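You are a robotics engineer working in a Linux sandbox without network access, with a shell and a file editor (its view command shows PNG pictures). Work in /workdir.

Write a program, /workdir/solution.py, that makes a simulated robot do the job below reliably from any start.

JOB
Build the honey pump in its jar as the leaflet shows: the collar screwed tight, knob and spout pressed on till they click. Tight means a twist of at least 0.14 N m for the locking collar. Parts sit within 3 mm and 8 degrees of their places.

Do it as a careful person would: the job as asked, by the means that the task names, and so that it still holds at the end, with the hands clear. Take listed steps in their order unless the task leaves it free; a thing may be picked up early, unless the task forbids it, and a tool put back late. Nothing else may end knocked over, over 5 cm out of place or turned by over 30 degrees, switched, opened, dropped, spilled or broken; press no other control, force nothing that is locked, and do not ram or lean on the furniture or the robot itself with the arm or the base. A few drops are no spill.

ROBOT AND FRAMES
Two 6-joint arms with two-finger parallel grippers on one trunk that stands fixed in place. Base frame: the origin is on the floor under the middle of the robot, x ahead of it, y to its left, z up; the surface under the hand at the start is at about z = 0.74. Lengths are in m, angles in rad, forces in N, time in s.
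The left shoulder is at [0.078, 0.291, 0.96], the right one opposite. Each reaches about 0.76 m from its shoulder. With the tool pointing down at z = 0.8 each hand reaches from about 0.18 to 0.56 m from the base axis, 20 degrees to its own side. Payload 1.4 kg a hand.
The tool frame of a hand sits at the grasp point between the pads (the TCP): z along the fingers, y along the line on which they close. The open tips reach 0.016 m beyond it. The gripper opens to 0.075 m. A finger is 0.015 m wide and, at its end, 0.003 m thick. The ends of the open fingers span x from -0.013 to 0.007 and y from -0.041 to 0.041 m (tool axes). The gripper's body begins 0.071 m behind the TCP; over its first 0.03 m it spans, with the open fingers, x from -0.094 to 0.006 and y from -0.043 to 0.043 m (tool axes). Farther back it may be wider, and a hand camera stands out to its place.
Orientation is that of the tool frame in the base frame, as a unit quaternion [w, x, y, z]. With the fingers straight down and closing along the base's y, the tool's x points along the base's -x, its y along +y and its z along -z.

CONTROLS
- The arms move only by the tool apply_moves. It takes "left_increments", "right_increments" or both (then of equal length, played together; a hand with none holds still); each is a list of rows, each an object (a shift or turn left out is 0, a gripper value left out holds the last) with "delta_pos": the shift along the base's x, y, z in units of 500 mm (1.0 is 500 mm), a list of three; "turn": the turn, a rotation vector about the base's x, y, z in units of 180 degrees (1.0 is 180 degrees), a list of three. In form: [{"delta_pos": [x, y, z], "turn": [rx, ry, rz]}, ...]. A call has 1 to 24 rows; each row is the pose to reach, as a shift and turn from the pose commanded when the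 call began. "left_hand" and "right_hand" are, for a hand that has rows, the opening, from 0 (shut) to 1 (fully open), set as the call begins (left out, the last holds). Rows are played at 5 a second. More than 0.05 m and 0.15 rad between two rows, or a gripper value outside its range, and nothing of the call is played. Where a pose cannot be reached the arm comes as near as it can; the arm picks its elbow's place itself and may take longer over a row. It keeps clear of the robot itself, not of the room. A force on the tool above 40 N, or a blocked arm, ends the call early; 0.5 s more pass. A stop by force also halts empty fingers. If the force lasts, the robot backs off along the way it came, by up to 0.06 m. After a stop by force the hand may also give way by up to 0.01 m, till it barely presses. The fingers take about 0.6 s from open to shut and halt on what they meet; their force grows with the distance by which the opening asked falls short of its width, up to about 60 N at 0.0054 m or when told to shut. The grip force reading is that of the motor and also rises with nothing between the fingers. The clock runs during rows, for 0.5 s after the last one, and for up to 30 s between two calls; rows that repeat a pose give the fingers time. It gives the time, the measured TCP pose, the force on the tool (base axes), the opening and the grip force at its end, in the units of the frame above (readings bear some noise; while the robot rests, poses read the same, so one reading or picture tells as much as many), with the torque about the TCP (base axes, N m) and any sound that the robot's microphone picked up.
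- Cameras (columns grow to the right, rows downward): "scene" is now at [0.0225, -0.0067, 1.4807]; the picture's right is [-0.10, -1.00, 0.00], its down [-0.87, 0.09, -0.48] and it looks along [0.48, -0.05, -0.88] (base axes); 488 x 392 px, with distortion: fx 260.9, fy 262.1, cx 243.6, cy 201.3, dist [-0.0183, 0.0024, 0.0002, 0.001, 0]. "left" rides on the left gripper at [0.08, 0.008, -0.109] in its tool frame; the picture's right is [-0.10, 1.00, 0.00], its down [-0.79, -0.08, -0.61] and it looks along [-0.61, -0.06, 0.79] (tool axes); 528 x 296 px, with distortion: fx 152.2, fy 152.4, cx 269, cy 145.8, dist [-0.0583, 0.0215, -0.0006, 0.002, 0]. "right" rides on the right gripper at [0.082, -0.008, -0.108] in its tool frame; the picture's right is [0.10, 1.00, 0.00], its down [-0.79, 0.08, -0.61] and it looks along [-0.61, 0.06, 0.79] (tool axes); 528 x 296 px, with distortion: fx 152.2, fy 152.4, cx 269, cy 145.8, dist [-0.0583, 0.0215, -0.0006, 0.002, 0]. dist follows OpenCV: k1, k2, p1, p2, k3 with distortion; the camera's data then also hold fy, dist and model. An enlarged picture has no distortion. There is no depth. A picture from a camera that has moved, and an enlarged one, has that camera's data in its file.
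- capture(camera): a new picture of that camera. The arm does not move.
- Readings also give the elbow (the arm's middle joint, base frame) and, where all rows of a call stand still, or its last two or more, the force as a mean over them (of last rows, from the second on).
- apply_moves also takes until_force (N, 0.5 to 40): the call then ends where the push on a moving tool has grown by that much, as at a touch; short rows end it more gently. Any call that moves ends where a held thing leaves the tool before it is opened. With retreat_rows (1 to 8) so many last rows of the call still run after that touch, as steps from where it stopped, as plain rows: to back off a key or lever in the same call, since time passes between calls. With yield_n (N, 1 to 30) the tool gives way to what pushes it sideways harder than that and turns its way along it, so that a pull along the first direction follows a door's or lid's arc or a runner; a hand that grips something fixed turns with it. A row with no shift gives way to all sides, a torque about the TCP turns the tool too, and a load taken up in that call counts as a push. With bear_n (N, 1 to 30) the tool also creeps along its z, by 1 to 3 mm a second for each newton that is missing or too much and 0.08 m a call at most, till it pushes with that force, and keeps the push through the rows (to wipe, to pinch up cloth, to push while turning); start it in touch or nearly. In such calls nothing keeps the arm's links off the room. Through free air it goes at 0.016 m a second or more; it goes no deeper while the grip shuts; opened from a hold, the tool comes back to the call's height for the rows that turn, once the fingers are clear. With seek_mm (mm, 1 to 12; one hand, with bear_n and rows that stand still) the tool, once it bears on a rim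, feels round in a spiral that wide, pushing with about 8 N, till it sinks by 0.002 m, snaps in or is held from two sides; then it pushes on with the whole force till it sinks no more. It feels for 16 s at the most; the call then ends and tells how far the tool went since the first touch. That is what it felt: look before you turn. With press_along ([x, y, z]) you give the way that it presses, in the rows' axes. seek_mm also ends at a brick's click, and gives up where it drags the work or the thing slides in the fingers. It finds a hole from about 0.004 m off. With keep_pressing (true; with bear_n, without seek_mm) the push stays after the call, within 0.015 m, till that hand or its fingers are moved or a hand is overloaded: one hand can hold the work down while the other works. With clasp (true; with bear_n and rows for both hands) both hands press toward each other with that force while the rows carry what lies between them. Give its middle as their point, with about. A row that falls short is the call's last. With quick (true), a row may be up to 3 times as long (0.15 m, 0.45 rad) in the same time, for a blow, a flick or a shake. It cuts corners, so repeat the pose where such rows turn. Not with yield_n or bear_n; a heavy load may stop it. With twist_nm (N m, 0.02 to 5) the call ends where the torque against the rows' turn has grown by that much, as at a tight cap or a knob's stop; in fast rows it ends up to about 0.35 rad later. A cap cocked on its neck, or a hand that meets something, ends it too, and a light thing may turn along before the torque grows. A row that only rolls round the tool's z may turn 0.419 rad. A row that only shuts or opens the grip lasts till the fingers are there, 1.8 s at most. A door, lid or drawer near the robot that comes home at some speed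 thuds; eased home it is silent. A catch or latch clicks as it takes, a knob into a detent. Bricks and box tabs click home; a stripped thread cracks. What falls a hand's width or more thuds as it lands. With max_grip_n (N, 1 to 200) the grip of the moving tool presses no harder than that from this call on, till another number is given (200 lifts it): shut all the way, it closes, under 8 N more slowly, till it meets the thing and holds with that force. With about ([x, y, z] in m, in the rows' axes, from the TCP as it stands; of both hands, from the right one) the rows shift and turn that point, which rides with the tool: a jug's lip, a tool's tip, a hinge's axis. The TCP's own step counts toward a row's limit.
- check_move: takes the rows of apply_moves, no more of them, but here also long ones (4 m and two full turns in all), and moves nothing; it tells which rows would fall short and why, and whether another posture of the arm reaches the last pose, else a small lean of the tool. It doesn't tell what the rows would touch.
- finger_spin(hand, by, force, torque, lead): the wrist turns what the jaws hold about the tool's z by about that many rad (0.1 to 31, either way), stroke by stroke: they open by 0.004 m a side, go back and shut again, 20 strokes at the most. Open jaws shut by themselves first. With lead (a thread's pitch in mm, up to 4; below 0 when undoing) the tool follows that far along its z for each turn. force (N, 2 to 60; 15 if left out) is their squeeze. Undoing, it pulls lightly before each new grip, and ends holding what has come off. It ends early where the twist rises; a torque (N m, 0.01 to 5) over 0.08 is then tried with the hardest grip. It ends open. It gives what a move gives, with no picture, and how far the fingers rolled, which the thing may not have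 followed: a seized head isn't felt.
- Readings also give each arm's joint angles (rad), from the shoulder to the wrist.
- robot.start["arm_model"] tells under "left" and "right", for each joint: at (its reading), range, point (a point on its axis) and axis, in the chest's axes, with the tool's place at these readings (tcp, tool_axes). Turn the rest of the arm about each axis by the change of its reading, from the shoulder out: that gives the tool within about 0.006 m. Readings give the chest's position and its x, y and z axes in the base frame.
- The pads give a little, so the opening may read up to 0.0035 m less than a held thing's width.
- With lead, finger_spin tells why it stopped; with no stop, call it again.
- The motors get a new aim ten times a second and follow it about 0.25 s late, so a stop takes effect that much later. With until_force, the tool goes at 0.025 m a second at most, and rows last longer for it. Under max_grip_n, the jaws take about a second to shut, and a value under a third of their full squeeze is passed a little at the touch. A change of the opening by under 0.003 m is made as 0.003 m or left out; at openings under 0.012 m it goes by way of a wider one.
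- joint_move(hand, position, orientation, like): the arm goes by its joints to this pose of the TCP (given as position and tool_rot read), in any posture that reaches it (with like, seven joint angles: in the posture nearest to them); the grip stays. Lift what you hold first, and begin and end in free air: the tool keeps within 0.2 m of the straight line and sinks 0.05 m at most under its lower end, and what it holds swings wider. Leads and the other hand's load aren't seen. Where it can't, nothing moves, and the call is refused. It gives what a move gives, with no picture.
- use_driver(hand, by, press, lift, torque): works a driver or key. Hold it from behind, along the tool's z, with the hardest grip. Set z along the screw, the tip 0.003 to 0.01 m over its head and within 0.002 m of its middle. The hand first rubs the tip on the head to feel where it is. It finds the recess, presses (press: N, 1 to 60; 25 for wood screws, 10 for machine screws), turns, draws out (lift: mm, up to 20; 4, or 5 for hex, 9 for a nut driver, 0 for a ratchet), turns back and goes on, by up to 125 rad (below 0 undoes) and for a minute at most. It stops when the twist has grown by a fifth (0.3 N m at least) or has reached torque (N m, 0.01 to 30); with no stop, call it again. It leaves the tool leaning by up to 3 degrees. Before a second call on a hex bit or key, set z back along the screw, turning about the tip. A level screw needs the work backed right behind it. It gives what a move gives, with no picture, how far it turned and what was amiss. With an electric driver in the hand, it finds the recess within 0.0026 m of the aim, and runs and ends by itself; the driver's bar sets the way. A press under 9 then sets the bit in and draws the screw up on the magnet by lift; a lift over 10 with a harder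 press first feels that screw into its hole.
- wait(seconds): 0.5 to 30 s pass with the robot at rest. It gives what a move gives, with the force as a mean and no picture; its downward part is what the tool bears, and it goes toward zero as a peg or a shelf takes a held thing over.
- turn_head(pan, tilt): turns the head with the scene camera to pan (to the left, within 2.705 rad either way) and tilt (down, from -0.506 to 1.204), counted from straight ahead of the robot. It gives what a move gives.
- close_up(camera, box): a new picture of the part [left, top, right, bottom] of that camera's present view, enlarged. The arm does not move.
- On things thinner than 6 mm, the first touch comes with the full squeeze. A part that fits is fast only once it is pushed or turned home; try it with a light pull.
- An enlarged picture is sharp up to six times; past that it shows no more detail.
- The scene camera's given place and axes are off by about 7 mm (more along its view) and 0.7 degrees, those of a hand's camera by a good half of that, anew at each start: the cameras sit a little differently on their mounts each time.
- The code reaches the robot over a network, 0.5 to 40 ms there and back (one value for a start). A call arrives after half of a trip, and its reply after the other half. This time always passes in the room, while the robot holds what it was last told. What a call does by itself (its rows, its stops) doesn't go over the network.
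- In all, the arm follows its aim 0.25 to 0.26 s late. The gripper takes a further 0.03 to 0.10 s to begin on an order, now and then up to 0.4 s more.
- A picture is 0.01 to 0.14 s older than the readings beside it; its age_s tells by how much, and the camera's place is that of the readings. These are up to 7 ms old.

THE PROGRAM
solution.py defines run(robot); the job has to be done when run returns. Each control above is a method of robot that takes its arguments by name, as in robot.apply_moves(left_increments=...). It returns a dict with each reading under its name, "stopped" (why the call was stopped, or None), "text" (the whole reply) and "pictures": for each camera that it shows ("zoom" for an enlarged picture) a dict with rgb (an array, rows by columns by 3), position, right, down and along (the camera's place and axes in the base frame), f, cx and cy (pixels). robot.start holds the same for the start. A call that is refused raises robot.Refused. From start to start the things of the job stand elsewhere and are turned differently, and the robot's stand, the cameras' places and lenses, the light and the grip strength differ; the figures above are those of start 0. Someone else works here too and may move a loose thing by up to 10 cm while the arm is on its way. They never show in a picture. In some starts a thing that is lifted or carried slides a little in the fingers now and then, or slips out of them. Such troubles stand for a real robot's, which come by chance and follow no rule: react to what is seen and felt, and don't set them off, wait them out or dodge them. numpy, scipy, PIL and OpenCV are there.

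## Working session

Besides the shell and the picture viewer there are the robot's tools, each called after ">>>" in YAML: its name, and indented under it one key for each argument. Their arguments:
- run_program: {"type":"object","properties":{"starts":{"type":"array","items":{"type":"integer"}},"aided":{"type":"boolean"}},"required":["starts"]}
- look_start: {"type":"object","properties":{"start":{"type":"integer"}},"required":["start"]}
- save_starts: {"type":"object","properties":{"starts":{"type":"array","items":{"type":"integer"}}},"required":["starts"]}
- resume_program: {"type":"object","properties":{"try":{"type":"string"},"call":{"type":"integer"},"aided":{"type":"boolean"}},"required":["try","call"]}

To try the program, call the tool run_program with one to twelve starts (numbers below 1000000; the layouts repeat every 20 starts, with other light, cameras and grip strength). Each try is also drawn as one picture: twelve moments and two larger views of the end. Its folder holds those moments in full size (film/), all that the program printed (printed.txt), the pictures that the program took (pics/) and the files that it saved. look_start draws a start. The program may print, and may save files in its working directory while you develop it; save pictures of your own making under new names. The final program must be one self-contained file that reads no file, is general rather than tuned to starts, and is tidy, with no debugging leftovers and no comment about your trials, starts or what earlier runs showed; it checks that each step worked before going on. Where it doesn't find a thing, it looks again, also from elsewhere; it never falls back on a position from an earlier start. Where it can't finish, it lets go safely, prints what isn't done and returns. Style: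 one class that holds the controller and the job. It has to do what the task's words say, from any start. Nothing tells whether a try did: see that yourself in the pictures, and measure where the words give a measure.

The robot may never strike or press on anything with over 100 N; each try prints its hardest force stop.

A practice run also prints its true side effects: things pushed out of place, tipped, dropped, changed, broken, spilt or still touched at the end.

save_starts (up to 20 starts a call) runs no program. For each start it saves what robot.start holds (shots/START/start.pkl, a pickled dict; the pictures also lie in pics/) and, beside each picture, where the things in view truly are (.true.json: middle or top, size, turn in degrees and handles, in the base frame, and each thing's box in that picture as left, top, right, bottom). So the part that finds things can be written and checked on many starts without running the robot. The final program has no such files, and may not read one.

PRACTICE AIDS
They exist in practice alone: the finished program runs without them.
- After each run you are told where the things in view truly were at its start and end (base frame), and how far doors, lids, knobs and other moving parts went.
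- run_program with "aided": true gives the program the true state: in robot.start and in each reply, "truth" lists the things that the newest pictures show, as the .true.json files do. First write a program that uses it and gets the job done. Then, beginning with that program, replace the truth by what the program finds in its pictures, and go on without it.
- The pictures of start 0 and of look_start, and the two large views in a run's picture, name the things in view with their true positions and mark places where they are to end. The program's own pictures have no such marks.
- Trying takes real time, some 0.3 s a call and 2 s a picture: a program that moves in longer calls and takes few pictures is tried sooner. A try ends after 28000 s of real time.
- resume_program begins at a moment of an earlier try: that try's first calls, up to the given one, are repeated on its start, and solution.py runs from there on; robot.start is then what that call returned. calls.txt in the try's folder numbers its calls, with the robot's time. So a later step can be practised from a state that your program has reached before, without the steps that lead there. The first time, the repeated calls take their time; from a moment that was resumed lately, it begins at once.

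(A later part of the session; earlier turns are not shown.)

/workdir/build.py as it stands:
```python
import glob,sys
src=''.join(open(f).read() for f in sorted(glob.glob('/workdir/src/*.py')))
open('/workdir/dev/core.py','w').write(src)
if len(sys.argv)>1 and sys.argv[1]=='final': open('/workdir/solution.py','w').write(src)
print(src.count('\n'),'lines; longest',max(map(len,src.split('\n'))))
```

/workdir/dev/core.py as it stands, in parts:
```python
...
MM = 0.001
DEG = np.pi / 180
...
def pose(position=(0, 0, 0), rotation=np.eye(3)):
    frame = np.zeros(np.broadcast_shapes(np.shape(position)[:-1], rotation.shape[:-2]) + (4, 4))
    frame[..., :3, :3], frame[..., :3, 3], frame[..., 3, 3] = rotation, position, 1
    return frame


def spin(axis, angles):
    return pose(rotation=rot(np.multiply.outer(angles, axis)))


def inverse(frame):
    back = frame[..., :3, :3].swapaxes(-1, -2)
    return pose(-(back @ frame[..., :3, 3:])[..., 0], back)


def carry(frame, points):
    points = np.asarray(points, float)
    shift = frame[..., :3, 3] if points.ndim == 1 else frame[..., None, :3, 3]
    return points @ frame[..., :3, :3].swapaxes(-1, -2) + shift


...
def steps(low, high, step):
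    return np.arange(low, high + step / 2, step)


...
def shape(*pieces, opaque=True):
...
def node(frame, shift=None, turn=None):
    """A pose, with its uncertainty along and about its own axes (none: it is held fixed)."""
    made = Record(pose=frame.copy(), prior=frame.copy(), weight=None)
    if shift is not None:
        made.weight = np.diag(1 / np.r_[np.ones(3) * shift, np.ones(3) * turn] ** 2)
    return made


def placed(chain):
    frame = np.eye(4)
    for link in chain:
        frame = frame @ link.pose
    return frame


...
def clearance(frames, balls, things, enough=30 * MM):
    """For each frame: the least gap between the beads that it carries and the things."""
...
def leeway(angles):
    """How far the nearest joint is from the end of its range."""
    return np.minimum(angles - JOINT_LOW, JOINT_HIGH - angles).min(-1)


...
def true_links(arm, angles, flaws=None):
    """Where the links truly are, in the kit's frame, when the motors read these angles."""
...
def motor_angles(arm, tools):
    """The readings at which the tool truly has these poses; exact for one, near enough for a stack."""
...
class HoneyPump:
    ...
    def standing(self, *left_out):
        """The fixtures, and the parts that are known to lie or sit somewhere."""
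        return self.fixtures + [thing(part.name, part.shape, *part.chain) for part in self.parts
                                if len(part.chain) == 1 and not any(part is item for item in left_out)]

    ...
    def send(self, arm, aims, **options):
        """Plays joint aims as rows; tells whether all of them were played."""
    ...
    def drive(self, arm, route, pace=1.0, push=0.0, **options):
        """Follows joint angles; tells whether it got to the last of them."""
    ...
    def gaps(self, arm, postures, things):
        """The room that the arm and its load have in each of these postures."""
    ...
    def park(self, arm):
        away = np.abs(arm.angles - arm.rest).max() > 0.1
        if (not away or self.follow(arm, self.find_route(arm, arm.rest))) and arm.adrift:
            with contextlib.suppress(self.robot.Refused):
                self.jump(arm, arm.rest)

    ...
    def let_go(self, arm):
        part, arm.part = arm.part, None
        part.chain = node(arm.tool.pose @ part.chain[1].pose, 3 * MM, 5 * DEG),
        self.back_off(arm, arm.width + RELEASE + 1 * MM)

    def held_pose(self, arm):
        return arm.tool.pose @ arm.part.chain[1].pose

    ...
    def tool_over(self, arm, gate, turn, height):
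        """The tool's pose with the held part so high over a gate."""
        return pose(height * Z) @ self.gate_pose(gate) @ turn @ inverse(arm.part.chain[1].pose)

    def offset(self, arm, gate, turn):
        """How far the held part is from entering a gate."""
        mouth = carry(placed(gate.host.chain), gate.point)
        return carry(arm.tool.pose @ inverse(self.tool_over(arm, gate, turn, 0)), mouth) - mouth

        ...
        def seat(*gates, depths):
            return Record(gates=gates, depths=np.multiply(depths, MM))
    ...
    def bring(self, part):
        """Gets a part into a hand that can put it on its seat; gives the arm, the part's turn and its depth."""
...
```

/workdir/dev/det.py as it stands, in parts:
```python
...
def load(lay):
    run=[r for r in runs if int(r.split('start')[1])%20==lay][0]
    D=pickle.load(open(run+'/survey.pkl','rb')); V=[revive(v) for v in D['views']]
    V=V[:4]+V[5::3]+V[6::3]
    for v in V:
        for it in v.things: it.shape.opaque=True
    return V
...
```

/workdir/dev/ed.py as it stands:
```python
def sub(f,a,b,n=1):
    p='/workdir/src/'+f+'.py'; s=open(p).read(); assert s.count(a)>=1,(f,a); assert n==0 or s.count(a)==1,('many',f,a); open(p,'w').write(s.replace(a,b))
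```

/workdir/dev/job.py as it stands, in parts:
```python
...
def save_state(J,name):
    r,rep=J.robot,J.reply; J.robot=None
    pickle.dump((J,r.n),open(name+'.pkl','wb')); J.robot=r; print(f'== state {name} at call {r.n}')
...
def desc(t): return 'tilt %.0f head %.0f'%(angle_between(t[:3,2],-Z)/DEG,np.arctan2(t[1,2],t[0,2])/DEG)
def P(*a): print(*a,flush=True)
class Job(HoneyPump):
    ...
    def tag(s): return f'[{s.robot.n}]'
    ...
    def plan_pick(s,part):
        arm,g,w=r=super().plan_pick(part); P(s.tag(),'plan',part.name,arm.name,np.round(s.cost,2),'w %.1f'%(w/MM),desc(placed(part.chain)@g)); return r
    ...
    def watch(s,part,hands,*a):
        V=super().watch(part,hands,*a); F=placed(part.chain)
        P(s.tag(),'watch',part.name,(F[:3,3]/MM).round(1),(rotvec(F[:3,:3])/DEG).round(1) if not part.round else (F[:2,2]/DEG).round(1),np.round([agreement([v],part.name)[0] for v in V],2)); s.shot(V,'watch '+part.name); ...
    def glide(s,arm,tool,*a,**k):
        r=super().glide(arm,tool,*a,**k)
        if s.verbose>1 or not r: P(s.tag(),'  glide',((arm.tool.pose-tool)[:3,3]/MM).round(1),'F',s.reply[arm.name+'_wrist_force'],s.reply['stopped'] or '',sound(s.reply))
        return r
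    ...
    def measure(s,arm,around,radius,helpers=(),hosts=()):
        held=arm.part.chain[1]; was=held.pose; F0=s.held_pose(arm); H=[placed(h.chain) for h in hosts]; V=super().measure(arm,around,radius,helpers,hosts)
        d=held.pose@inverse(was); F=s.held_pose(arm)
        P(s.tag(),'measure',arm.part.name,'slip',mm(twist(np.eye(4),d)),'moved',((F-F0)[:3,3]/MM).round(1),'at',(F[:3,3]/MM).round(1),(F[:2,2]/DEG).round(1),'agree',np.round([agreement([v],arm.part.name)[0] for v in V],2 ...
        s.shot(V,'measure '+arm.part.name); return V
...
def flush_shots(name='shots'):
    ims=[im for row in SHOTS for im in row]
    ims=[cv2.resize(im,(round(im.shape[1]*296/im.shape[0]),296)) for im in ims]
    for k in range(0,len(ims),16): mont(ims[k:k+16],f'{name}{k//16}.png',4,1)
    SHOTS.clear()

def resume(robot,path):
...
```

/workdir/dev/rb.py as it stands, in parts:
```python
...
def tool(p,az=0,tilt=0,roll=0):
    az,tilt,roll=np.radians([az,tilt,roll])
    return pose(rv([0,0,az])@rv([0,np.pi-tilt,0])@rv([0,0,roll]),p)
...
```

>>> resume_program:
  try: "028_start3"
  call: 252

```text
start 3: the program ran to its end; ended at 395 s after 130 calls; force stops 0; side effects: hp lid is still touched; picture: runs/029_start3/film.png
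truly, at the start (base frame, m): pump body middle [0.421, 0.097, 0.81], turned -10.0 degrees; valve ball middle [0.29, 0.12, 0.768], turned -90.0 degrees; valve ball middle [0.29, 0.03, 0.768], turned -90.0 degrees; pump spring middle [0.538, 0.128, 0.767], turned -32.0 degrees; pump plunger middle [0.451, 0.179, 0.796], turned -64.0 degrees; jar lid middle [0.492, -0.3, 0.768], turned 6.0 degrees; portion ring middle [0.336, -0.082, 0.759], turned -25.0 degrees; locking collar middle [0.228, -0.26, 0.761], turned -5.0 degrees; pump knob middle [0.367, -0.341, 0.766], turned 110.0 degrees; pump spout middle [0.238, -0.356, 0.752], turned -119.0 degrees; honey jar middle [0.415, -0.085, 0.799], turned -90.0 degrees; pump board middle [0.385, -0.085, 0.77], turned -90.0 degrees; green staff t-shirt middle [0.4, -0.505, 0.784], its own corners (two of the hem, then the upper outer ends) [[0.304, -0.523, 0.742], [0.415, -0.489, 0.741], [0.306, -0.603, 0.749], [0.324, -0.443, 0.741]], the middle of its top edge [0.506, -0.535, 0.746], 12% lying open
truly, at the end (base frame, m): pump body middle [0.415, -0.086, 0.814], turned -90.0 degrees; pump plunger middle [0.416, -0.066, 0.879], turned -74.0 degrees; jar lid middle [0.414, -0.087, 0.895], turned -89.0 degrees; portion ring middle [0.336, -0.082, 0.759], turned -25.0 degrees; locking collar middle [0.228, -0.26, 0.761], turned -5.0 degrees; pump knob middle [0.367, -0.341, 0.766], turned 110.0 degrees; pump spout middle [0.238, -0.356, 0.752], turned -119.0 degrees; honey jar middle [0.415, -0.085, 0.799], turned -90.0 degrees; pump board middle [0.385, -0.085, 0.77], turned -90.0 degrees; pump leaflet middle [0.72, -0.209, 0.873], turned -80.0 degrees; green staff t-shirt middle [0.4, -0.505, 0.784], its own corners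 (two of the hem, then the upper outer ends) [[0.304, -0.523, 0.742], [0.415, -0.489, 0.741], [0.306, -0.603, 0.749], [0.324, -0.443, 0.741]], the middle of its top edge [0.506, -0.535, 0.746], 12% lying open
F [0.2, -1.2, 6.5]  
[323]   glide [ 0.3  0.1 -0.1] F [-0.7, -1.2, -2.4]  
[328] measure lid slip [-0.1 -0.3 -0.1 -0.2 -0.   0. ] moved [ 0.  -0.9 -0.4] at [  0.2  -3.6 128.2] [-0.1 -0.1] agree [0.69 0.73 0.71] host [ 1.  -0.3  5.2] [ 1.  -0.7 -0. ]
[332]   line_up 4 [ 0.6 -1.4  6. ] -> [-0.1  0.4  1.1]
[337] measure lid slip [ 0.1  0.2 -0.1  0.1  0.  -0.1] moved [-0.5  0.7  0.6] at [ -0.9  -1.1 123.9] [ 0. -0.] agree [0.7  0.66 0.73] host [ 1.2 -0.5  5. ] [ 1.2 -0.9  0. ]
[340]   line_up 3 [-0.4  1.7  2. ] -> [0.2 0.3 0.8]
[345] measure lid slip [-0.1  0.2  0.2  0.1  0.   0. ] moved [ 0.   0.2 -0.2] at [ -0.2  -2.3 122.6] [0.  0.2] agree [0.69 0.67 0.7 ] host [ 1.6 -0.5  5.8] [ 1.  -1.4 -0.9]
[348]   line_up 3 [ 1.   0.1 -0.2] -> [ 0.3 -0.2  1.2]
[353] measure lid slip [ 0.1 -0.1 -0.1 -0.  -0.1  0. ] moved [ 0.  -0.2 -0.1] at [ -0.9  -2.8 123.8] [-0.   0.1] agree [0.69 0.66 0.7 ] host [ 1.7 -0.5  5.7] [ 1.1 -1.5  0.2]
[354]   glide [ 0.9 -0.   7.7] F [0.7, -1.0, 5.8]  
[355]   glide [ 0.2 -0.3 -1.5] F [-0.2, -0.8, -1.2]  
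[360] measure lid slip [-0.   0.1 -0.1 -0.   0.1 -0.1] moved [-0.  -0.5 -0.5] at [ -1.1  -3.6 127.8] [0.3 0.3] agree [0.69 0.7  0.72] host [ 1.9 -0.5  5.1] [ 1.  -1.2  0.1]
[361]   line_up 1 [-0.7 -1.2  5.7] -> [-0.1 -0.6  0.7]
[366] measure lid slip [-0.1 -0.3  0.1  0.   0.1  0.2] moved [0.1 0.2 0.5] at [ -0.4  -2.8 123.3] [0.1 0.1] agree [0.67 0.65 0.76] host [ 1.9 -0.9  5.5] [ 0.6 -1.3  0.1]
[367]   glide [ 0.3 -0.2  8. ] F [-0.2, -0.6, 5.5]  
[368]   glide [0.4 0.8 1.6] F [-0.2, 0.1, -1.2]  
[373] measure lid slip [-0.1  0.1  0.1 -0.1 -0.  -0.2] moved [-0.1 -0.1 -0.6] at [ -0.4  -1.4 130.5] [0.1 0. ] agree [0.68 0.69 0.75] host [ 1.1 -0.5  4.6] [ 1.1 -0.7 -0.2]
[374]   glide [-0.   0.9 -1.5] F [-0.1, 0.4, 0.5]  
[375]   line_up 1 [-0.1  0.8 -1.4] -> [-0.4  0.2 -0.9]
[380] measure lid slip [ 0.2 -0.  -0.1  0.1  0.1  0. ] moved [-0.2  0.   0.5] at [ -0.8  -2.4 121.1] [0.1 0.2] agree [0.69 0.66 0.72] host [ 1.5 -0.8  4.4] [ 0.7 -1.3  0.3]
[381]   glide [-0.1  0.3  8.8] F [0.2, -1.8, 7.7]  
[382]   glide [-0.2  0.7  0.3] F [-0.3, -0.3, -1.8]  
Traceback (most recent call last):
  File "solution.py", line 8, in run
    helpers=J.put(arm,turn,depth); P('offset',J.offset(arm,part.seat.gates[-1],turn)/MM)
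  File "/workdir/dev/core.py", line 1571, in put
    raise RuntimeError(f"the {arm.part.name} did not go in")
RuntimeError: the lid did not go in
{'apply_moves': [58, 131.3], 'capture': [29, 12.8], 'close_up': [43, 17.7]} 179.2273952960968
```

```bash
cd /workdir; head -c 3800 runs/029_start3/printed.txt; ls runs/029_start3
```

```text
[255] confirm lid right 0.20 0.4/0 [ 0.2 -0.2  0.  -0.  -0.   0. ]
[255] plan lid right [2.96 1.02] w 48.8 tilt 15 head 96
[256]   fingers 62.8 -> 62.9  0N 
[260] confirm lid right 0.36 0.5/0 [-0.1  0.   0.   0.   0.   0. ]
[261]   glide [-0.5  0.1  0.8] F [0.0, -0.5, 1.2]  
[262]   glide [0.1 0.1 0.9] F [0.4, 0.9, 1.1]  
[263]   fingers 0.0 -> 49.9  6N 
[264]   fingers 0.0 -> 49.3  56N 
[265]   glide [-0.5  1.4 -2.8] F [0.0, 0.1, -1.4]  
[268] measure lid slip [ 0.7  0.  -1.8  0.3  0.2  0.1] moved [-0.2 -0.5  0.8] at [  76.6 -215.5   39. ] [ 0.1 -0. ] agree [0.77 0.78]
turn tilt 15 head 1 0.02
[275] measure lid slip [ 0.2  0.3 -0.6  0.4 -0.5 -0. ] moved [0.8 0.1 0.9] at [  1.2  -0.7 192.5] [-0.3  0.6] agree [0.62 0.73 0.72] host [ 0.9 -0.5  5.1] [-0.  -0.6 -0.4]
[276]   glide [-0.7  0.1 -3.7] F [1.9, 0.5, 0.4]  
[277]   glide [-1.2 -0.4 -2.9] F [1.7, 1.2, -0.7]  
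[282] measure lid slip [-0.   0.1  0.2  0.1 -0.   0. ] moved [ 0.3 -0.9 -0.5] at [ -1.6  -2.  157.7] [0.1 0.6] agree [0.63 0.72 0.71] host [ 0.2 -1.2  3.2] [ 0.4  0.6 -0.2]
[283]   glide [-1.5  1.4 -3.1] F [1.2, 1.3, -0.5]  
[291]   line_up 8 [-1.6  1.1 -3. ] -> [-0.7 -0.1 -1.4]
[296] measure lid slip [-0.7  0.2  0.6  0.1  0.3 -0.2] moved [ 0.3 -0.1 -0.2] at [  0.9  -2.2 118.7] [0.4 0.2] agree [0.68 0.69 0.72] host [ 1.2 -1.1  3.6] [-0.2 -1.   0.4]
[303]   line_up 7 [ 1.5 -1.5 -1.9] -> [ 0.  -0.5 -2.3]
[308] measure lid slip [ 0.1  0.  -0.1 -0.1  0.  -0. ] moved [ 0.1 -0.5 -0.2] at [ -0.5  -1.7 118.1] [-0.1 -0.2] agree [0.68 0.68 0.73] host [ 1.4 -0.8  4.2] [-0.1 -1.2 -0. ]
[311]   line_up 3 [ 0.4 -1.1 -3. ] -> [ 0.4 -0.2  1.3]
[316] measure lid slip [-0.1  0.2  0.1  0.2 -0.1  0. ] moved [ 0.1  0.2 -0.1] at [ -0.4  -0.7 122.3] [-0.2 -0. ] agree [0.68 0.69 0.73] host [ 1.  -0.6  4.7] [ 1.2 -0.6 -0.3]
[321]   line_up 5 [-0.2  2.2  0.6] -> [ 0.4 -0.4  1. ]
[322]   glide [ 0.3 -0.6  8.6] F [0.2, -1.2, 6.5]  
[323]   glide [ 0.3  0.1 -0.1] F [-0.7, -1.2, -2.4]  
[328] measure lid slip [-0.1 -0.3 -0.1 -0.2 -0.   0. ] moved [ 0.  -0.9 -0.4] at [  0.2  -3.6 128.2] [-0.1 -0.1] agree [0.69 0.73 0.71] host [ 1.  -0.3  5.2] [ 1.  -0.7 -0. ]
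[332]   line_up 4 [ 0.6 -1.4  6. ] -> [-0.1  0.4  1.1]
[337] measure lid slip [ 0.1  0.2 -0.1  0.1  0.  -0.1] moved [-0.5  0.7  0.6] at [ -0.9  -1.1 123.9] [ 0. -0.] agree [0.7  0.66 0.73] host [ 1.2 -0.5  5. ] [ 1.2 -0.9  0. ]
[340]   line_up 3 [-0.4  1.7  2. ] -> [0.2 0.3 0.8]
[345] measure lid slip [-0.1  0.2  0.2  0.1  0.   0. ] moved [ 0.   0.2 -0.2] at [ -0.2  -2.3 122.6] [0.  0.2] agree [0.69 0.67 0.7 ] host [ 1.6 -0.5  5.8] [ 1.  -1.4 -0.9]
[348]   line_up 3 [ 1.   0.1 -0.2] -> [ 0.3 -0.2  1.2]
[353] measure lid slip [ 0.1 -0.1 -0.1 -0.  -0.1  0. ] moved [ 0.  -0.2 -0.1] at [ -0.9  -2.8 123.8] [-0.   0.1] agree [0.69 0.66 0.7 ] host [ 1.7 -0.5  5.7] [ 1.1 -1.5  0.2]
[354]   glide [ 0.9 -0.   7.7] F [0.7, -1.0, 5.8]  
[355]   glide [ 0.2 -0.3 -1.5] F [-0.2, -0.8, -1.2]  
[360] measure lid slip [-0.   0.1 -0.1 -0.   0.1 -0.1] moved [-0.  -0.5 -0.5] at [ -1.1  -3.6 127.8] [0.3 0.3] agree [0.69 0.7  0.72] host [ 1.9 -0.5  5.1] [ 1.  -1.2  0.1]
[361]   line_up 1 [-0.7 -1.2  5.7] -> [-0.1 -0.6  0.7]
[366] measure lid slip [-0.1 -0.3  0.1  0.   0.1  0.2] moved [0.1 0.2 0.5] at [ -0.4  -2.8 123.3] [0.1 0.1] agree [0.67 0.65 0.76] host [ 1.9 -0.9  5.5] [ 0.6 -1.3  0.1]
[367]   glide [ 0.3 -0.2  8. ] F [-0.2, -0.6, 5.5]  
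[368]   glide [0.4 0.8 1.6] F [-0.2, 0.1, -1.2]  
[373] measure lid slip [-0.1  0.1  0.1 -0.1 -0.  -0.2] moved [-0.1 -0.1 -0.6] at [ -0.4  -1.4 130.5] [0.1 0. ] agree [0.68 0.69 0.75] host [ 1.1 -0.5  4.6] [ 1.1 -0.7 -0.2]
[374]   glide [-0.   0.9 -1.5] F [-0.1, 0.4, 0.5]  
[375]   line_up 1 [-0.1  0.8 -1.4] -> [-0.4  0.2 -0.9]
[380] measure lid slip [ 0.2 -0.  -0.1  0.1  0.1  0. ] moved [-0.2  0.   0.5] at [ -0.8  -2.4 121.1] [0.calls.txt
film
film.png
pics
printed.txt
shots0.png
shots1.png
shots2.png
solution.py
```

View /workdir/runs/029_start3/shots1.png

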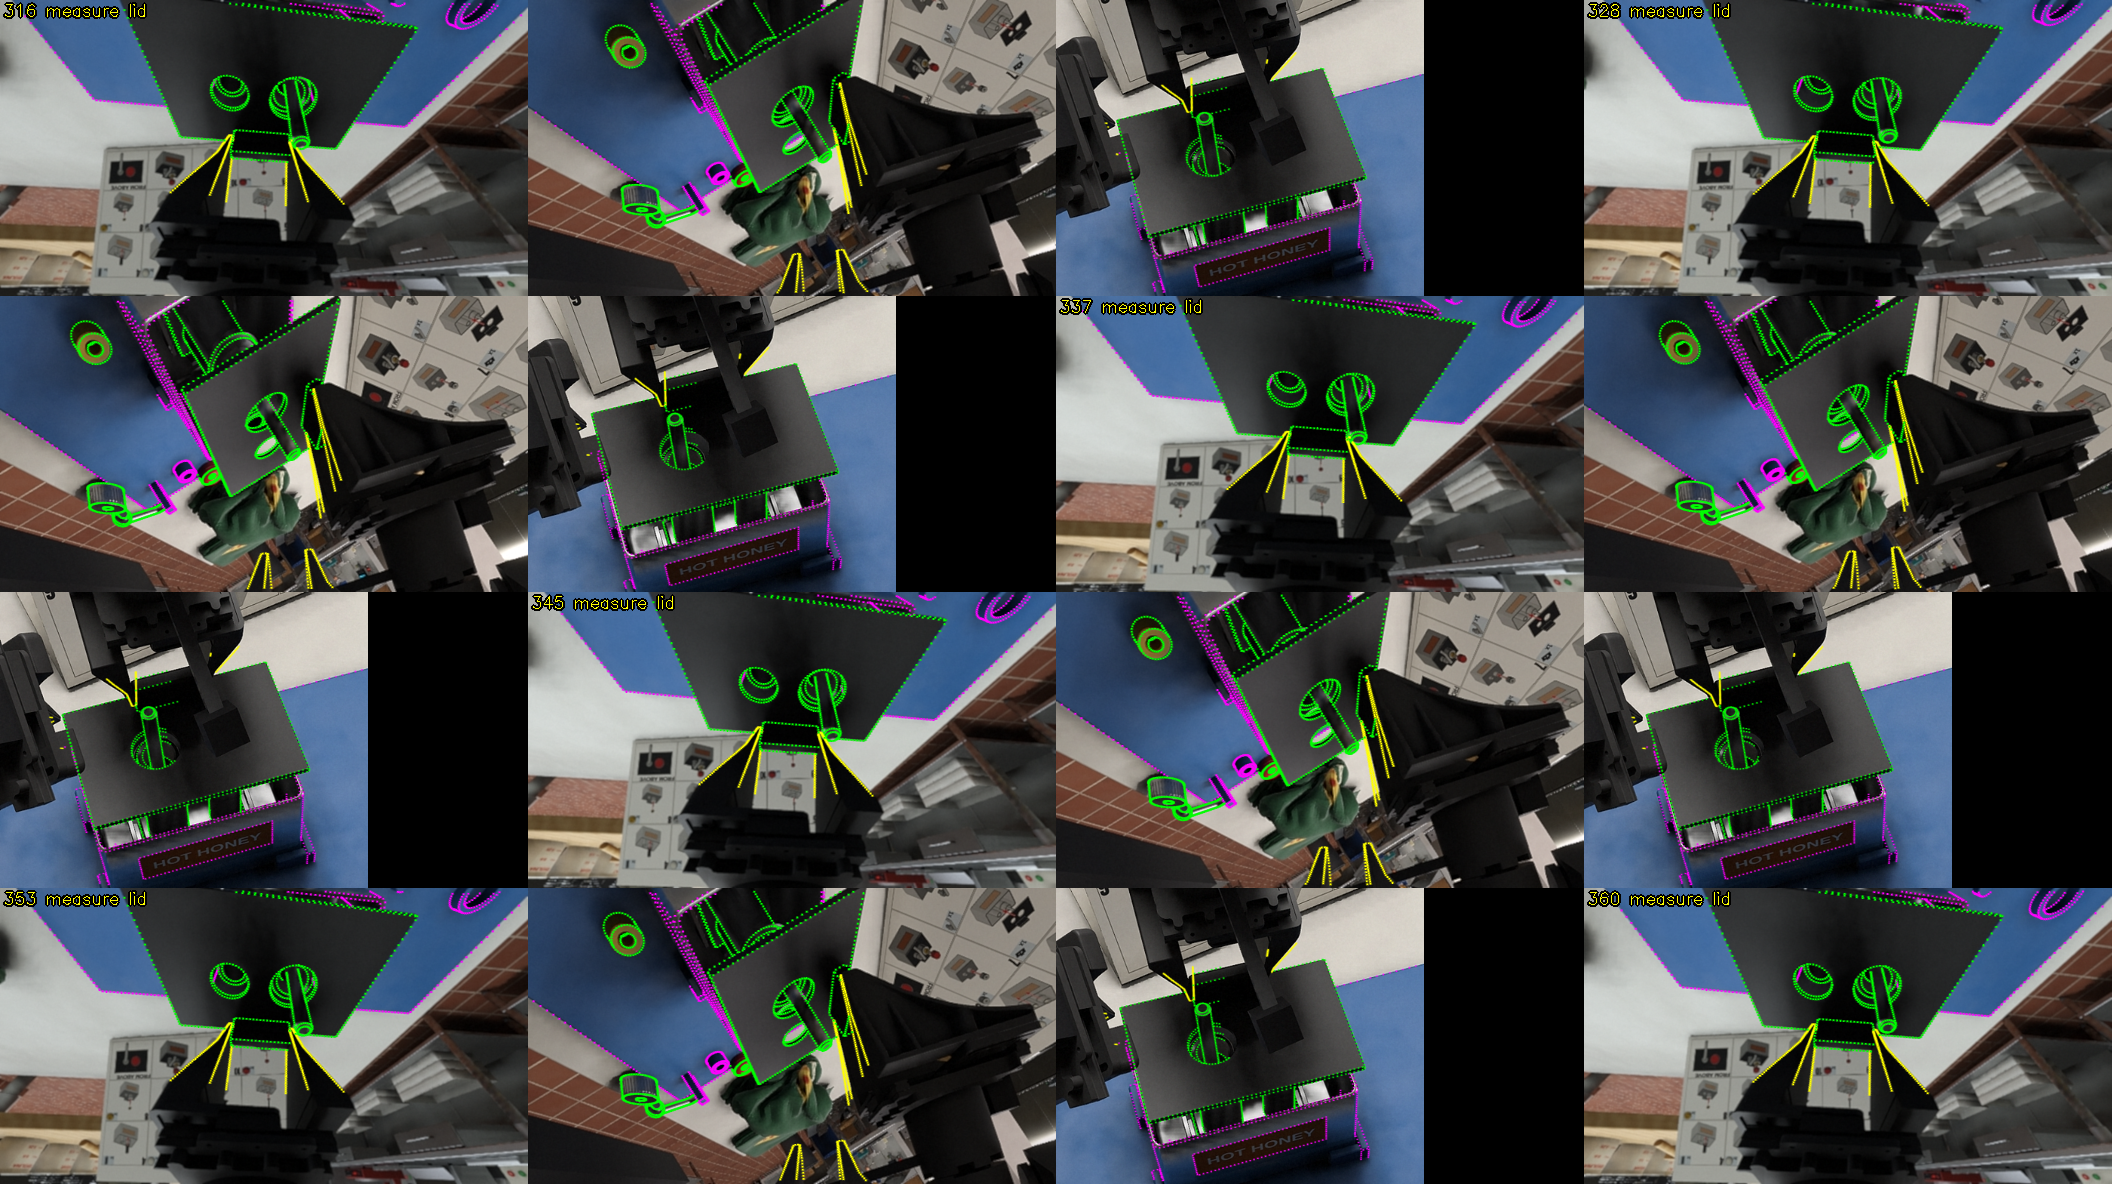

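```bash
cd /workdir
python3 - <<'E'
import sys; sys.path.insert(0,'dev')
from ed import sub
sub('k_handle','''                if self.offset(arm, gate, turn)[2] < 5.5 * MM - below:
                    break
''','''                if self.offset(arm, gate, turn)[2] > 5.5 * MM - below:
                    self.seek(arm)
                if self.offset(arm, gate, turn)[2] < 5.5 * MM - below:
                    break
''')
sub('k_handle','''    def put(self, arm, turn, depth):''','''    def seek(self, arm, force=5):
        """Feels round on a rim till the held part sinks in."""
        self.send(arm, [arm.aim] * 2, bear_n=force, seek_mm=4, press_along=[0, 0, -1])

    def put(self, arm, turn, depth):''')
sub('g_control','''if self.reply["stopped"] or "out of reach" in self.reply["text"]:''','''if self.reply["stopped"] or "out of reach" in self.reply["text"] or "bear_n" in options:''')
E
python3 build.py
cat > solution.py <<'E'
import sys; sys.path.insert(0,'/workdir/dev')
from job import *
def run(robot):
    t0=time.time(); spy,J=resume(robot,'028_start3/plunger'); J.verbose=2
    b=J.kit.body; b.chain=(node(pose((-.0002,.0001,.0044)),(.3*MM,.3*MM,.01*MM),(.01*DEG,.01*DEG,.2*DEG)),)
    for g in J.kit.lid.seat.gates: g.within=5*MM
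    J.kit.lid.seat.gates[1].point=J.kit.lid.seat.gates[1].point+(.002,.002,0)
    try:
        for part in J.parts[5:7]:
            arm,turn,depth=J.bring(part); P('turn',desc(J.tool_over(arm,part.seat.gates[0],turn,0)),depth)
            helpers=J.put(arm,turn,depth); P('offset',J.offset(arm,part.seat.gates[-1],turn)/MM)
            if part.name=='collar':
                J.measure(arm,np.array([0,.02,.12]),.05,helpers); save_state(J,'collar_on'); break
            J.let_go(arm); part.done=True
            J.watch(part,[arm]+helpers,steps(-20,10,1))
            save_state(J,part.name.replace(' ','_'))
    except Exception: traceback.print_exc(file=sys.stdout)
    flush_shots(); print(spy.t,time.time()-t0)
E
```

```text
1649 lines; longest 127
```

>>> resume_program:
  try: "028_start3"
  call: 252

```text
start 3: the program ran to its end; ended at 425 s after 110 calls; force stops 0; side effects: hp collar is still touched; picture: runs/030_start3/film.png
truly, at the start (base frame, m): pump body middle [0.421, 0.097, 0.81], turned -10.0 degrees; valve ball middle [0.29, 0.12, 0.768], turned -90.0 degrees; valve ball middle [0.29, 0.03, 0.768], turned -90.0 degrees; pump spring middle [0.538, 0.128, 0.767], turned -32.0 degrees; pump plunger middle [0.451, 0.179, 0.796], turned -64.0 degrees; jar lid middle [0.492, -0.3, 0.768], turned 6.0 degrees; portion ring middle [0.336, -0.082, 0.759], turned -25.0 degrees; locking collar middle [0.228, -0.26, 0.761], turned -5.0 degrees; pump knob middle [0.367, -0.341, 0.766], turned 110.0 degrees; pump spout middle [0.238, -0.356, 0.752], turned -119.0 degrees; honey jar middle [0.415, -0.085, 0.799], turned -90.0 degrees; pump board middle [0.385, -0.085, 0.77], turned -90.0 degrees; green staff t-shirt middle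 [0.4, -0.505, 0.784], its own corners (two of the hem, then the upper outer ends) [[0.304, -0.523, 0.742], [0.415, -0.489, 0.741], [0.306, -0.603, 0.749], [0.324, -0.443, 0.741]], the middle of its top edge [0.506, -0.535, 0.746], 12% lying open
truly, at the end (base frame, m): pump body middle [0.415, -0.085, 0.814], turned -90.0 degrees; valve ball middle [0.416, -0.111, 0.774], turned -142.0 degrees; pump plunger middle [0.415, -0.065, 0.879], turned -74.0 degrees; jar lid middle [0.416, -0.084, 0.858], turned -89.0 degrees; portion ring middle [0.336, -0.082, 0.759], turned -25.0 degrees; locking collar middle [0.415, -0.064, 0.873], turned -75.0 degrees; pump knob middle [0.367, -0.341, 0.766], turned 110.0 degrees; pump spout middle [0.238, -0.356, 0.752], turned -119.0 degrees; honey jar middle [0.415, -0.085, 0.799], turned -90.0 degrees; pump board middle [0.385, -0.085, 0.77], turned -90.0 degrees; pump leaflet middle [0.72, -0.209, 0.873], turned -80.0 degrees; green staff t-shirt middle [0.4, -0.505, 0.784], its own corners (two of the hem, then the upper outer ends) [[0.304, -0.523, 0.742], [0.415, -0.489, 0.741], [0.306, -0.603, 0.749], [0.324, -0.443, 0.741]], the middle of its top edge [0.506, -0.535, 0.746], 12% lying open
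-15.3248]
[298]   fingers 58.3 -> 58.3  0N 
[299]   glide [ 3.4 -2.5  6.5] F [-0.8, -0.1, -0.2]  
[304] watch lid [ 1.3  0.8 90.6] [-0.4 -0.4  1. ] [0.71 0.78 0.72]
== state lid at call 304
[307] confirm collar right 0.40 1.0/2 [  0.    0.5   1.1  -0.2  -0.2 -18.3]
[307] plan collar right [3.36 1.34] w 42.3 tilt 19 head 178
[308]   fingers 56.3 -> 55.2  0N 
[312] confirm collar right 0.37 1.1/1 [-0.  -0.2  0.  -0.1  0.1  0.1]
[313]   glide [-3.  -0.3  3.8] F [-0.3, -0.1, 1.0]  
[314]   line_up 1 [-3.  -0.3  3.8] -> [-1.8  0.4  1.6]
[315]   glide [ 0.5 -0.6 11.2] F [0.6, -0.7, 11.7]  
[323]   line_up 8 [ 0.5 -0.6 11.2] -> [-6.  -2.7 10. ]
[324]   fingers 0.0 -> 40.7  6N 
[325]   fingers 0.0 -> 39.8  56N 
[326]   glide [-9.   0.4 -6.9] F [0.5, -0.3, -1.1]  
[329] measure collar slip [ 2.6 -0.4  2.3 -1.3  4.2 -1.3] moved [-5.5  0.2 -2.7] at [-188.8 -174.6   15.6] [-21.   -1.4] agree [0.84 0.75]
turn tilt 43 head 107 0.01
[333] measure collar slip [-0.7 -0.6  0.9 -1.5  0.5 -1.3] moved [-0.1  0.1 -0.2] at [ -2.8  16.7 172.3] [-0.7 -1. ] agree [0.84 0.72] host [ 0.7 19.8 84.6] [ 0.2 -0.8 89.8]
[334]   glide [ 1.6 -1.3  3.1] F [-1.5, -0.5, -0.4]  
[336]   line_up 2 [ 1.7 -1.2  3.1] -> [-0.9 -0.2  0. ]
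[339] measure collar slip [-0.   0.1  0.2  0.2 -0.2  0.4] moved [-0.1 -0.1  0.1] at [ -0.9  18.4 151.7] [0.6 0.3] agree [0.82 0.7 ] host [ 1.7 19.5 82.6] [ 0.  -1.  89.8]
[343]   line_up 4 [-1.4  0.   2. ] -> [-0.5  0.3  0.6]
[346] measure collar slip [-0.1 -0.2 -0.1 -0.5  0.3 -0.3] moved [ 0.2 -0.7 -0.1] at [  0.5  18.1 150.2] [-0.4 -0.3] agree [0.85 0.69] host [ 1.8 19.4 82.7] [-0.4 -0.7 89.8]
[347]   glide [ 0.1 -1.7 -0.8] F [1.1, 0.1, -0.4]  
[350] measure collar slip [ 0.   0.1 -0.1  0.4  0.   0.5] moved [-0.2 -0.1  0.2] at [  0.5  17.3 135.1] [0.8 0.1] agree [0.85 0.7 ] host [-0.2 -0.8  4.4] [ 0. -0.  0.]
[351]   glide [ 0.9 -2.4 -1.9] F [-1.2, -0.8, -0.9]  
[354]   line_up 3 [ 0.8 -2.6 -2. ] -> [0.3 0.3 0.1]
[357] measure collar slip [-0.  -0.2  0.2 -0.3 -0.2 -0.2] moved [-0.1 -0.1 -0.3] at [ -0.   19.4 121.2] [-0.2  0.1] agree [0.78 0.6 ] host [ 0.  -1.   4.4] [0.  0.  0.1]
[358]   glide [0.1 0.6 0. ] F [2.1, -1.0, 0.2]  
[359]   glide [0.1 0.6 0.4] F [0.2, -0.6, -0.8]  
offset [ 0.2521  0.5044 -9.6748]
[362] measure collar slip [ 0.   0.   0.3 -0.  -0.5  0.1] moved [-0.   0.2 -0.3] at [  0.3  19.6 106.4] [-0.2  0.4] agree [0.74 0.64]
== state collar_on at call 362
{'apply_moves': [58, 236.2], 'capture': [20, 10.4], 'close_up': [32, 14.9]} 278.7740364074707
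```

```bash
cd /workdir; head -c 3000 runs/030_start3/printed.txt | tail -c 2300; sed -n '283,298p' runs/030_start3/calls.txt | tr '\n' ';'
```

```text
193.6] [-0.4  0.4] agree [0.66 0.72 0.72] host [-0.1 -0.4  4.4] [0. 0. 0.]
[276]   glide [-0.9  0.1 -4. ] F [2.3, 0.5, -0.1]  
[277]   glide [-0.7  0.  -1.5] F [1.8, 0.7, -1.0]  
[282] measure lid slip [ 0.2  0.2 -0.   0.1 -0.1  0.1] moved [-0.  -0.9 -0.5] at [ -0.9  -1.4 158.4] [-0.   0.4] agree [0.62 0.7  0.68] host [ 0.5 -0.9  4.4] [ 0.   0.  -0.1]
[283]   glide [-1.  0. -2.] F [-0.9, 0.4, 0.1]  
[284]   glide [-0.7  0.9  9.7] F [1.9, 0.9, 9.4]  
[285] !! None ['the right tool went since the first touch: [-0.0053, 0.0008, 0.0007]'] 
[286]   glide [-5.1 -1.2 -9.9] F [-0.2, 0.5, -0.4]  
[291] measure lid slip [-0.2 -0.   0.   0.   0.4 -0.1] moved [-0.7  0.6  0. ] at [ -4.2   0.1 119.8] [2.4 1. ] agree [0.69 0.69 0.73] host [ 0.  -0.5  4.4] [ 0.  -0.   0.1]
[294]   line_up 3 [-6.2 -1.3 -1.6] -> [-1.2 -1.  -4.2]
[295]   glide [-0.5 -1.1  7.4] F [1.4, -1.3, 7.7]  
[296] !! stopped in row 2 (right hand): it sank and bears again, or is held from two sides; the commanded pose is now the measured one ['the right tool went since the first touch: [-0.0047, 0.0016, -0.0212]', 'stopped in row 2 (right hand): it sank and bears again, or is held from two sides; the commanded pose is now the measured one'] [array([-0.78, -0.11,  2.16,  0.06, -0.26,  0.86]), array([ 0.51,  0.63,  1.43,  0.82, -0.15,  0.45])]
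[297]   glide [-0.7  0.6  4.6] F [-4.2, -1.6, -0.6]  
offset [ -0.7485   0.3427 -15.3248]
[298]   fingers 58.3 -> 58.3  0N 
[299]   glide [ 3.4 -2.5  6.5] F [-0.8, -0.1, -0.2]  
[304] watch lid [ 1.3  0.8 90.6] [-0.4 -0.4  1. ] [0.71 0.78 0.72]
== state lid at call 304
[307] confirm collar right 0.40 1.0/2 [  0.    0.5   1.1  -0.2  -0.2 -18.3]
[307] plan collar right [3.36 1.34] w 42.3 tilt 19 head 178
[308]   fingers 56.3 -> 55.2  0N 
[312] confirm collar right 0.37 1.1/1 [-0.  -0.2  0.  -0.1  0.1  0.1]
[313]   glide [-3.  -0.3  3.8] F [-0.3, -0.1, 1.0]  
[314]   line_up 1 [-3.  -0.3  3.8] -> [-1.8  0.4  1.6]
[315]   glide [ 0.5 -0.6 11.2] F [0.6, -0.7, 11.7]  
[323]   line_up 8 [ 0.5 -0.6 11.2] -> [-6.  -2.7 10. ]
[324]   fingers 0.0 -> 40.7  6N 
[325]   fingers 0.0 -> 39.8  56N 
[326]   glide [-9.   0.4 -6.9] F [0.5, -0.3, -1.1]  
[329] measure collar slip [ 2.6 -0.4  2.3 -1.3  4.2 -1.3] moved [-5.5  0.2 -2.7] at [-188.8 -174.6   15.6] [-21.   -1.4] agree [0.84 0.75]283 308.3 s apply_moves;284 310.0 s apply_moves;285 326.7 s apply_moves;286 328.3 s apply_moves;287 328.3 s capture;288 328.4 s close_up;289 328.4 s capture;290 328.5 s close_up;291 328.6 s close_up;292 331.1 s apply_moves;293 332.9 s apply_moves;294 334.6 s apply_moves;295 336.4 s apply_moves;296 349.2 s apply_moves;297 351.5 s apply_moves;298 352.4 s apply_moves;
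```

```bash
cd /workdir; ls runs/030_start3/film runs/030_start3/pics | tr '\n' ' ' | cut -c1-900; python3 - <<'E'
import cv2,glob,numpy as np
d='/workdir/runs/030_start3/'
a=cv2.imread(d+'shots1.png'); print(a.shape)
E
```

```text
runs/030_start3/film: 00_265s.png 01_281s.png 02_281s.png 03_301s.png 04_327s.png 05_349s.png 06_349s.png 07_369s.png 08_391s.png 09_413s.png 10_413s.png 11_425s.png  runs/030_start3/pics: 292_zoom.json 292_zoom.png 294_right.json 294_right.png 295_zoom.json 295_zoom.png 300_right.json 300_right.png 301_zoom.json 301_zoom.png 307_right.json 307_right.png 308_zoom.json 308_zoom.png 309_zoom.json 309_zoom.png 313_right.json 313_right.png 314_zoom.json 314_zoom.png 315_left.json 315_left.png 316_zoom.json 316_zoom.png 317_zoom.json 317_zoom.png 320_right.json 320_right.png 321_zoom.json 321_zoom.png 322_left.json 322_left.png 323_zoom.json 323_zoom.png 324_zoom.json 324_zoom.png 330_right.json 330_right.png 331_zoom.json 331_zoom.png 332_left.json 332_left.png 333_zoom.json 333_zoom.png 334_zoom.json 334_zoom.png 344_right.json 344_right.png 345_zoom.json 345_zoom.png 346_left.json 346_left
(1184, 2112, 3)
```

```bash
cd /workdir; python3 - <<'E'
import cv2,glob,numpy as np
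d='/workdir/runs/030_start3/'
a=cv2.imread(d+'shots1.png'); f=cv2.imread(d+'film/07_369s.png'); print(f.shape)
f=cv2.resize(f,None,fx=592/f.shape[0],fy=592/f.shape[0])
cv2.imwrite('/tmp/v.png',np.hstack([a[:592,528:1584],f]))
E
```

```text
(400, 640, 3)
```

View /tmp/v.png

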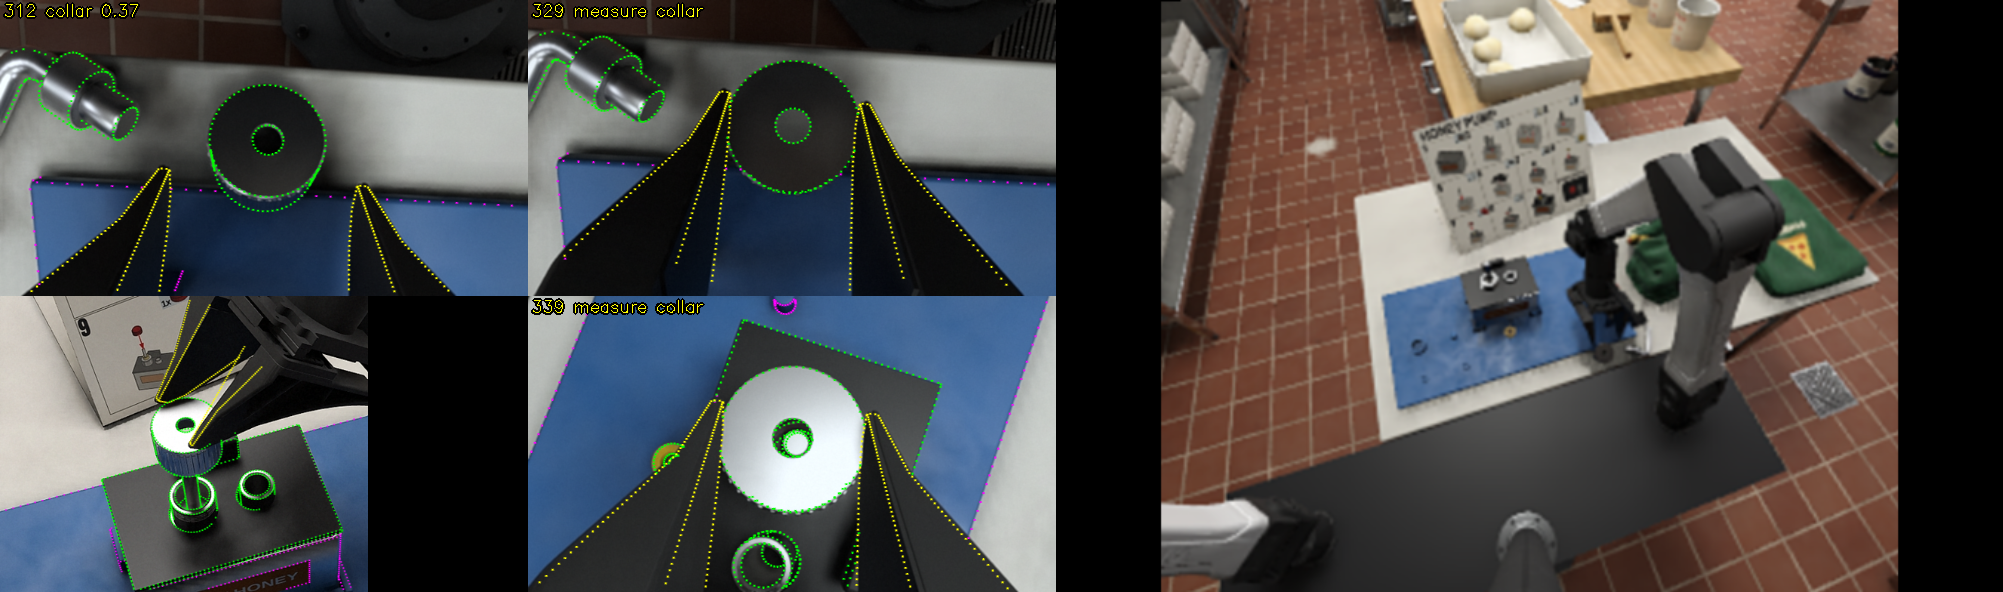

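```bash
cd /workdir; python3 - <<'E'
import sys; sys.path.insert(0,'/workdir/dev')
from job import *
J,n=pickle.load(open('runs/030_start3/lid.pkl','rb'))
part=J.kit.collar; arm,g,w=J.plan_pick(part); T=placed(part.chain)@g; q=motor_angles(arm,T); f=true_links(arm,q)
print(q, T[:3,3], T[:3,0], placed(J.fixtures[-1].chain)[:3,3])
for it in J.standing():
    it.margin=0
    r=[min(clearance(f[6]@pose(s*(w+SPARE)/2*Y),FINGER_BEADS[s],[it],.1) for s in(-1,1)),clearance(f[6],PALM_BEADS,[it],.1)]+[clearance(f[k],b,[it],.1) for k,b in LIMB_BEADS.items()]
    if min(r)<.06: print(it.name,(np.array(r)/MM).round())
K=inverse(placed(J.fixtures[-1].chain))
print('palm corner base',carry(K@T,np.array([(-94,0,-71),(-94,0,-58),(-100,0,-100),(87,0,-136)])*MM))
E
```

```text
Traceback (most recent call last):
  File "<stdin>", line 4, in <module>
  File "/workdir/dev/job.py", line 39, in plan_pick
    arm,g,w=r=super().plan_pick(part); P(s.tag(),'plan',part.name,arm.name,np.round(s.cost,2),'w %.1f'%(w/MM),desc(placed(part.chain)@g)); return r
                                         ~~~~~^^
  File "/workdir/dev/job.py", line 23, in tag
    def tag(s): return f'[{s.robot.n}]'
                           ^^^^^^^^^
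AttributeError: 'NoneType' object has no attribute 'n'
```

```bash
cd /workdir; cat >> dev/job.py <<'E'
def offline(path):
    J,n=pickle.load(open('/workdir/runs/'+path+'.pkl','rb')); J.robot=Record(n=n); return J
def near(J,arm,q,w=None,within=.06):
    f=true_links(arm,q); w=arm.width if w is None else w
    for it in J.standing():
        it=Record(**{**vars(it),'margin':0})
        r=[min(clearance(f[6]@pose(s*w/2*Y),FINGER_BEADS[s],[it],.1) for s in(-1,1)),clearance(f[6],PALM_BEADS,[it],.1)]+[clearance(f[k],b,[it],.1) for k,b in LIMB_BEADS.items()]
        if min(r)<within: print('   ',it.name,(np.array(r)/MM).round())
E
python3 - <<'E'
import sys; sys.path.insert(0,'/workdir/dev')
from job import *
J=offline('030_start3/lid')
part=J.kit.collar; arm,g,w=J.plan_pick(part); T=placed(part.chain)@g; q=motor_angles(arm,T)
print(q, T[:3,3], T[:3,0], placed(J.fixtures[-1].chain)[:3,3]); near(J,arm,q,w+SPARE)
K=inverse(placed(J.fixtures[-1].chain))
print('palm corner base',carry(K@T,np.array([(-94,0,-71),(-94,0,-58),(-100,0,-100),(87,0,-136)])*MM))
E
```

```text
[304] plan collar right [3.74 1.74] w 42.3 tilt 20 head -175
[0.1722 0.5244 2.2233 0.7804 0.0394 0.0881] [-0.1881 -0.1751  0.0231] [-0.9423 -0.0217  0.334 ] [-0.4277  0.0871 -0.753 ]
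    board [ 10.  48. 100. 100.  94.]
    stands [  1.  10. 100. 100.  62.]
    jar [ 82.  61. 100. 100.  40.]
    table [ 20.  62. 100. 100. 100.]
    trunk [ 68.  17.  39. 100. 100.]
    lid [ 62.  46. 100. 100.  41.]
    collar [  7.  39. 100. 100. 100.]
    knob [ 53.  33. 100. 100. 100.]
    spout [ 22.  52. 100. 100. 100.]
palm corner base [[ 0.3518 -0.2582  0.8117]
 [ 0.3474 -0.2586  0.7994]
 [ 0.3671 -0.2573  0.837 ]
 [ 0.2029 -0.2603  0.9334]]
```

```bash
cd /workdir
cat > solution.py <<'E'
import sys; sys.path.insert(0,'/workdir/dev')
from job import *
def run(robot):
    t0=time.time(); spy,J=resume(robot,'030_start3/collar_on'); J.verbose=1
    arm=J.arms[1]; c=np.array([0,.0195,0]); part=J.kit.collar
    def rep(t): P(J.tag(),t,'collar',(J.held_pose(arm)[:3,3]/MM).round(1) if arm.part else '',desc(arm.tool.pose),'z %.1f'%(arm.tool.pose[2,3]/MM),'F',J.reply['right_wrist_force'],'T',J.reply['right_ft_torque'],'w',J.reply['right_width'])
    def about(a): return pose(c)@spin(Z,a)@pose(-c)
    try:
        J.park(J.arms[0])
        for k in range(4):
            J.glide(arm,pose(-3*MM*Z)@true_links(arm,arm.wanted)[6],.06); rep('down')
            if J.reply['right_wrist_force'][2]>4: break
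        T0=arm.tool.pose
        A=steps(-150,60,10)*DEG; Q=motor_angles(arm,about(A)@T0); P((A/DEG).astype(int)); P(leeway(Q).round(2)); P((J.gaps(Record(**{**vars(arm),'part':None}),Q,J.standing(part))/MM).round())
        for k in range(1,6):
            J.drive(arm,[motor_angles(arm,about(-a*DEG)@T0) for a in steps(20*k-15,20*k,5)],.5,push=-3*Z); rep('turn')
        J.measure(arm,np.array([0,.02,.12]),.05); save_state(J,'turned')
    except Exception: traceback.print_exc(file=sys.stdout)
    flush_shots(); print(spy.t,time.time()-t0)
E
```

```text
(no output)
```

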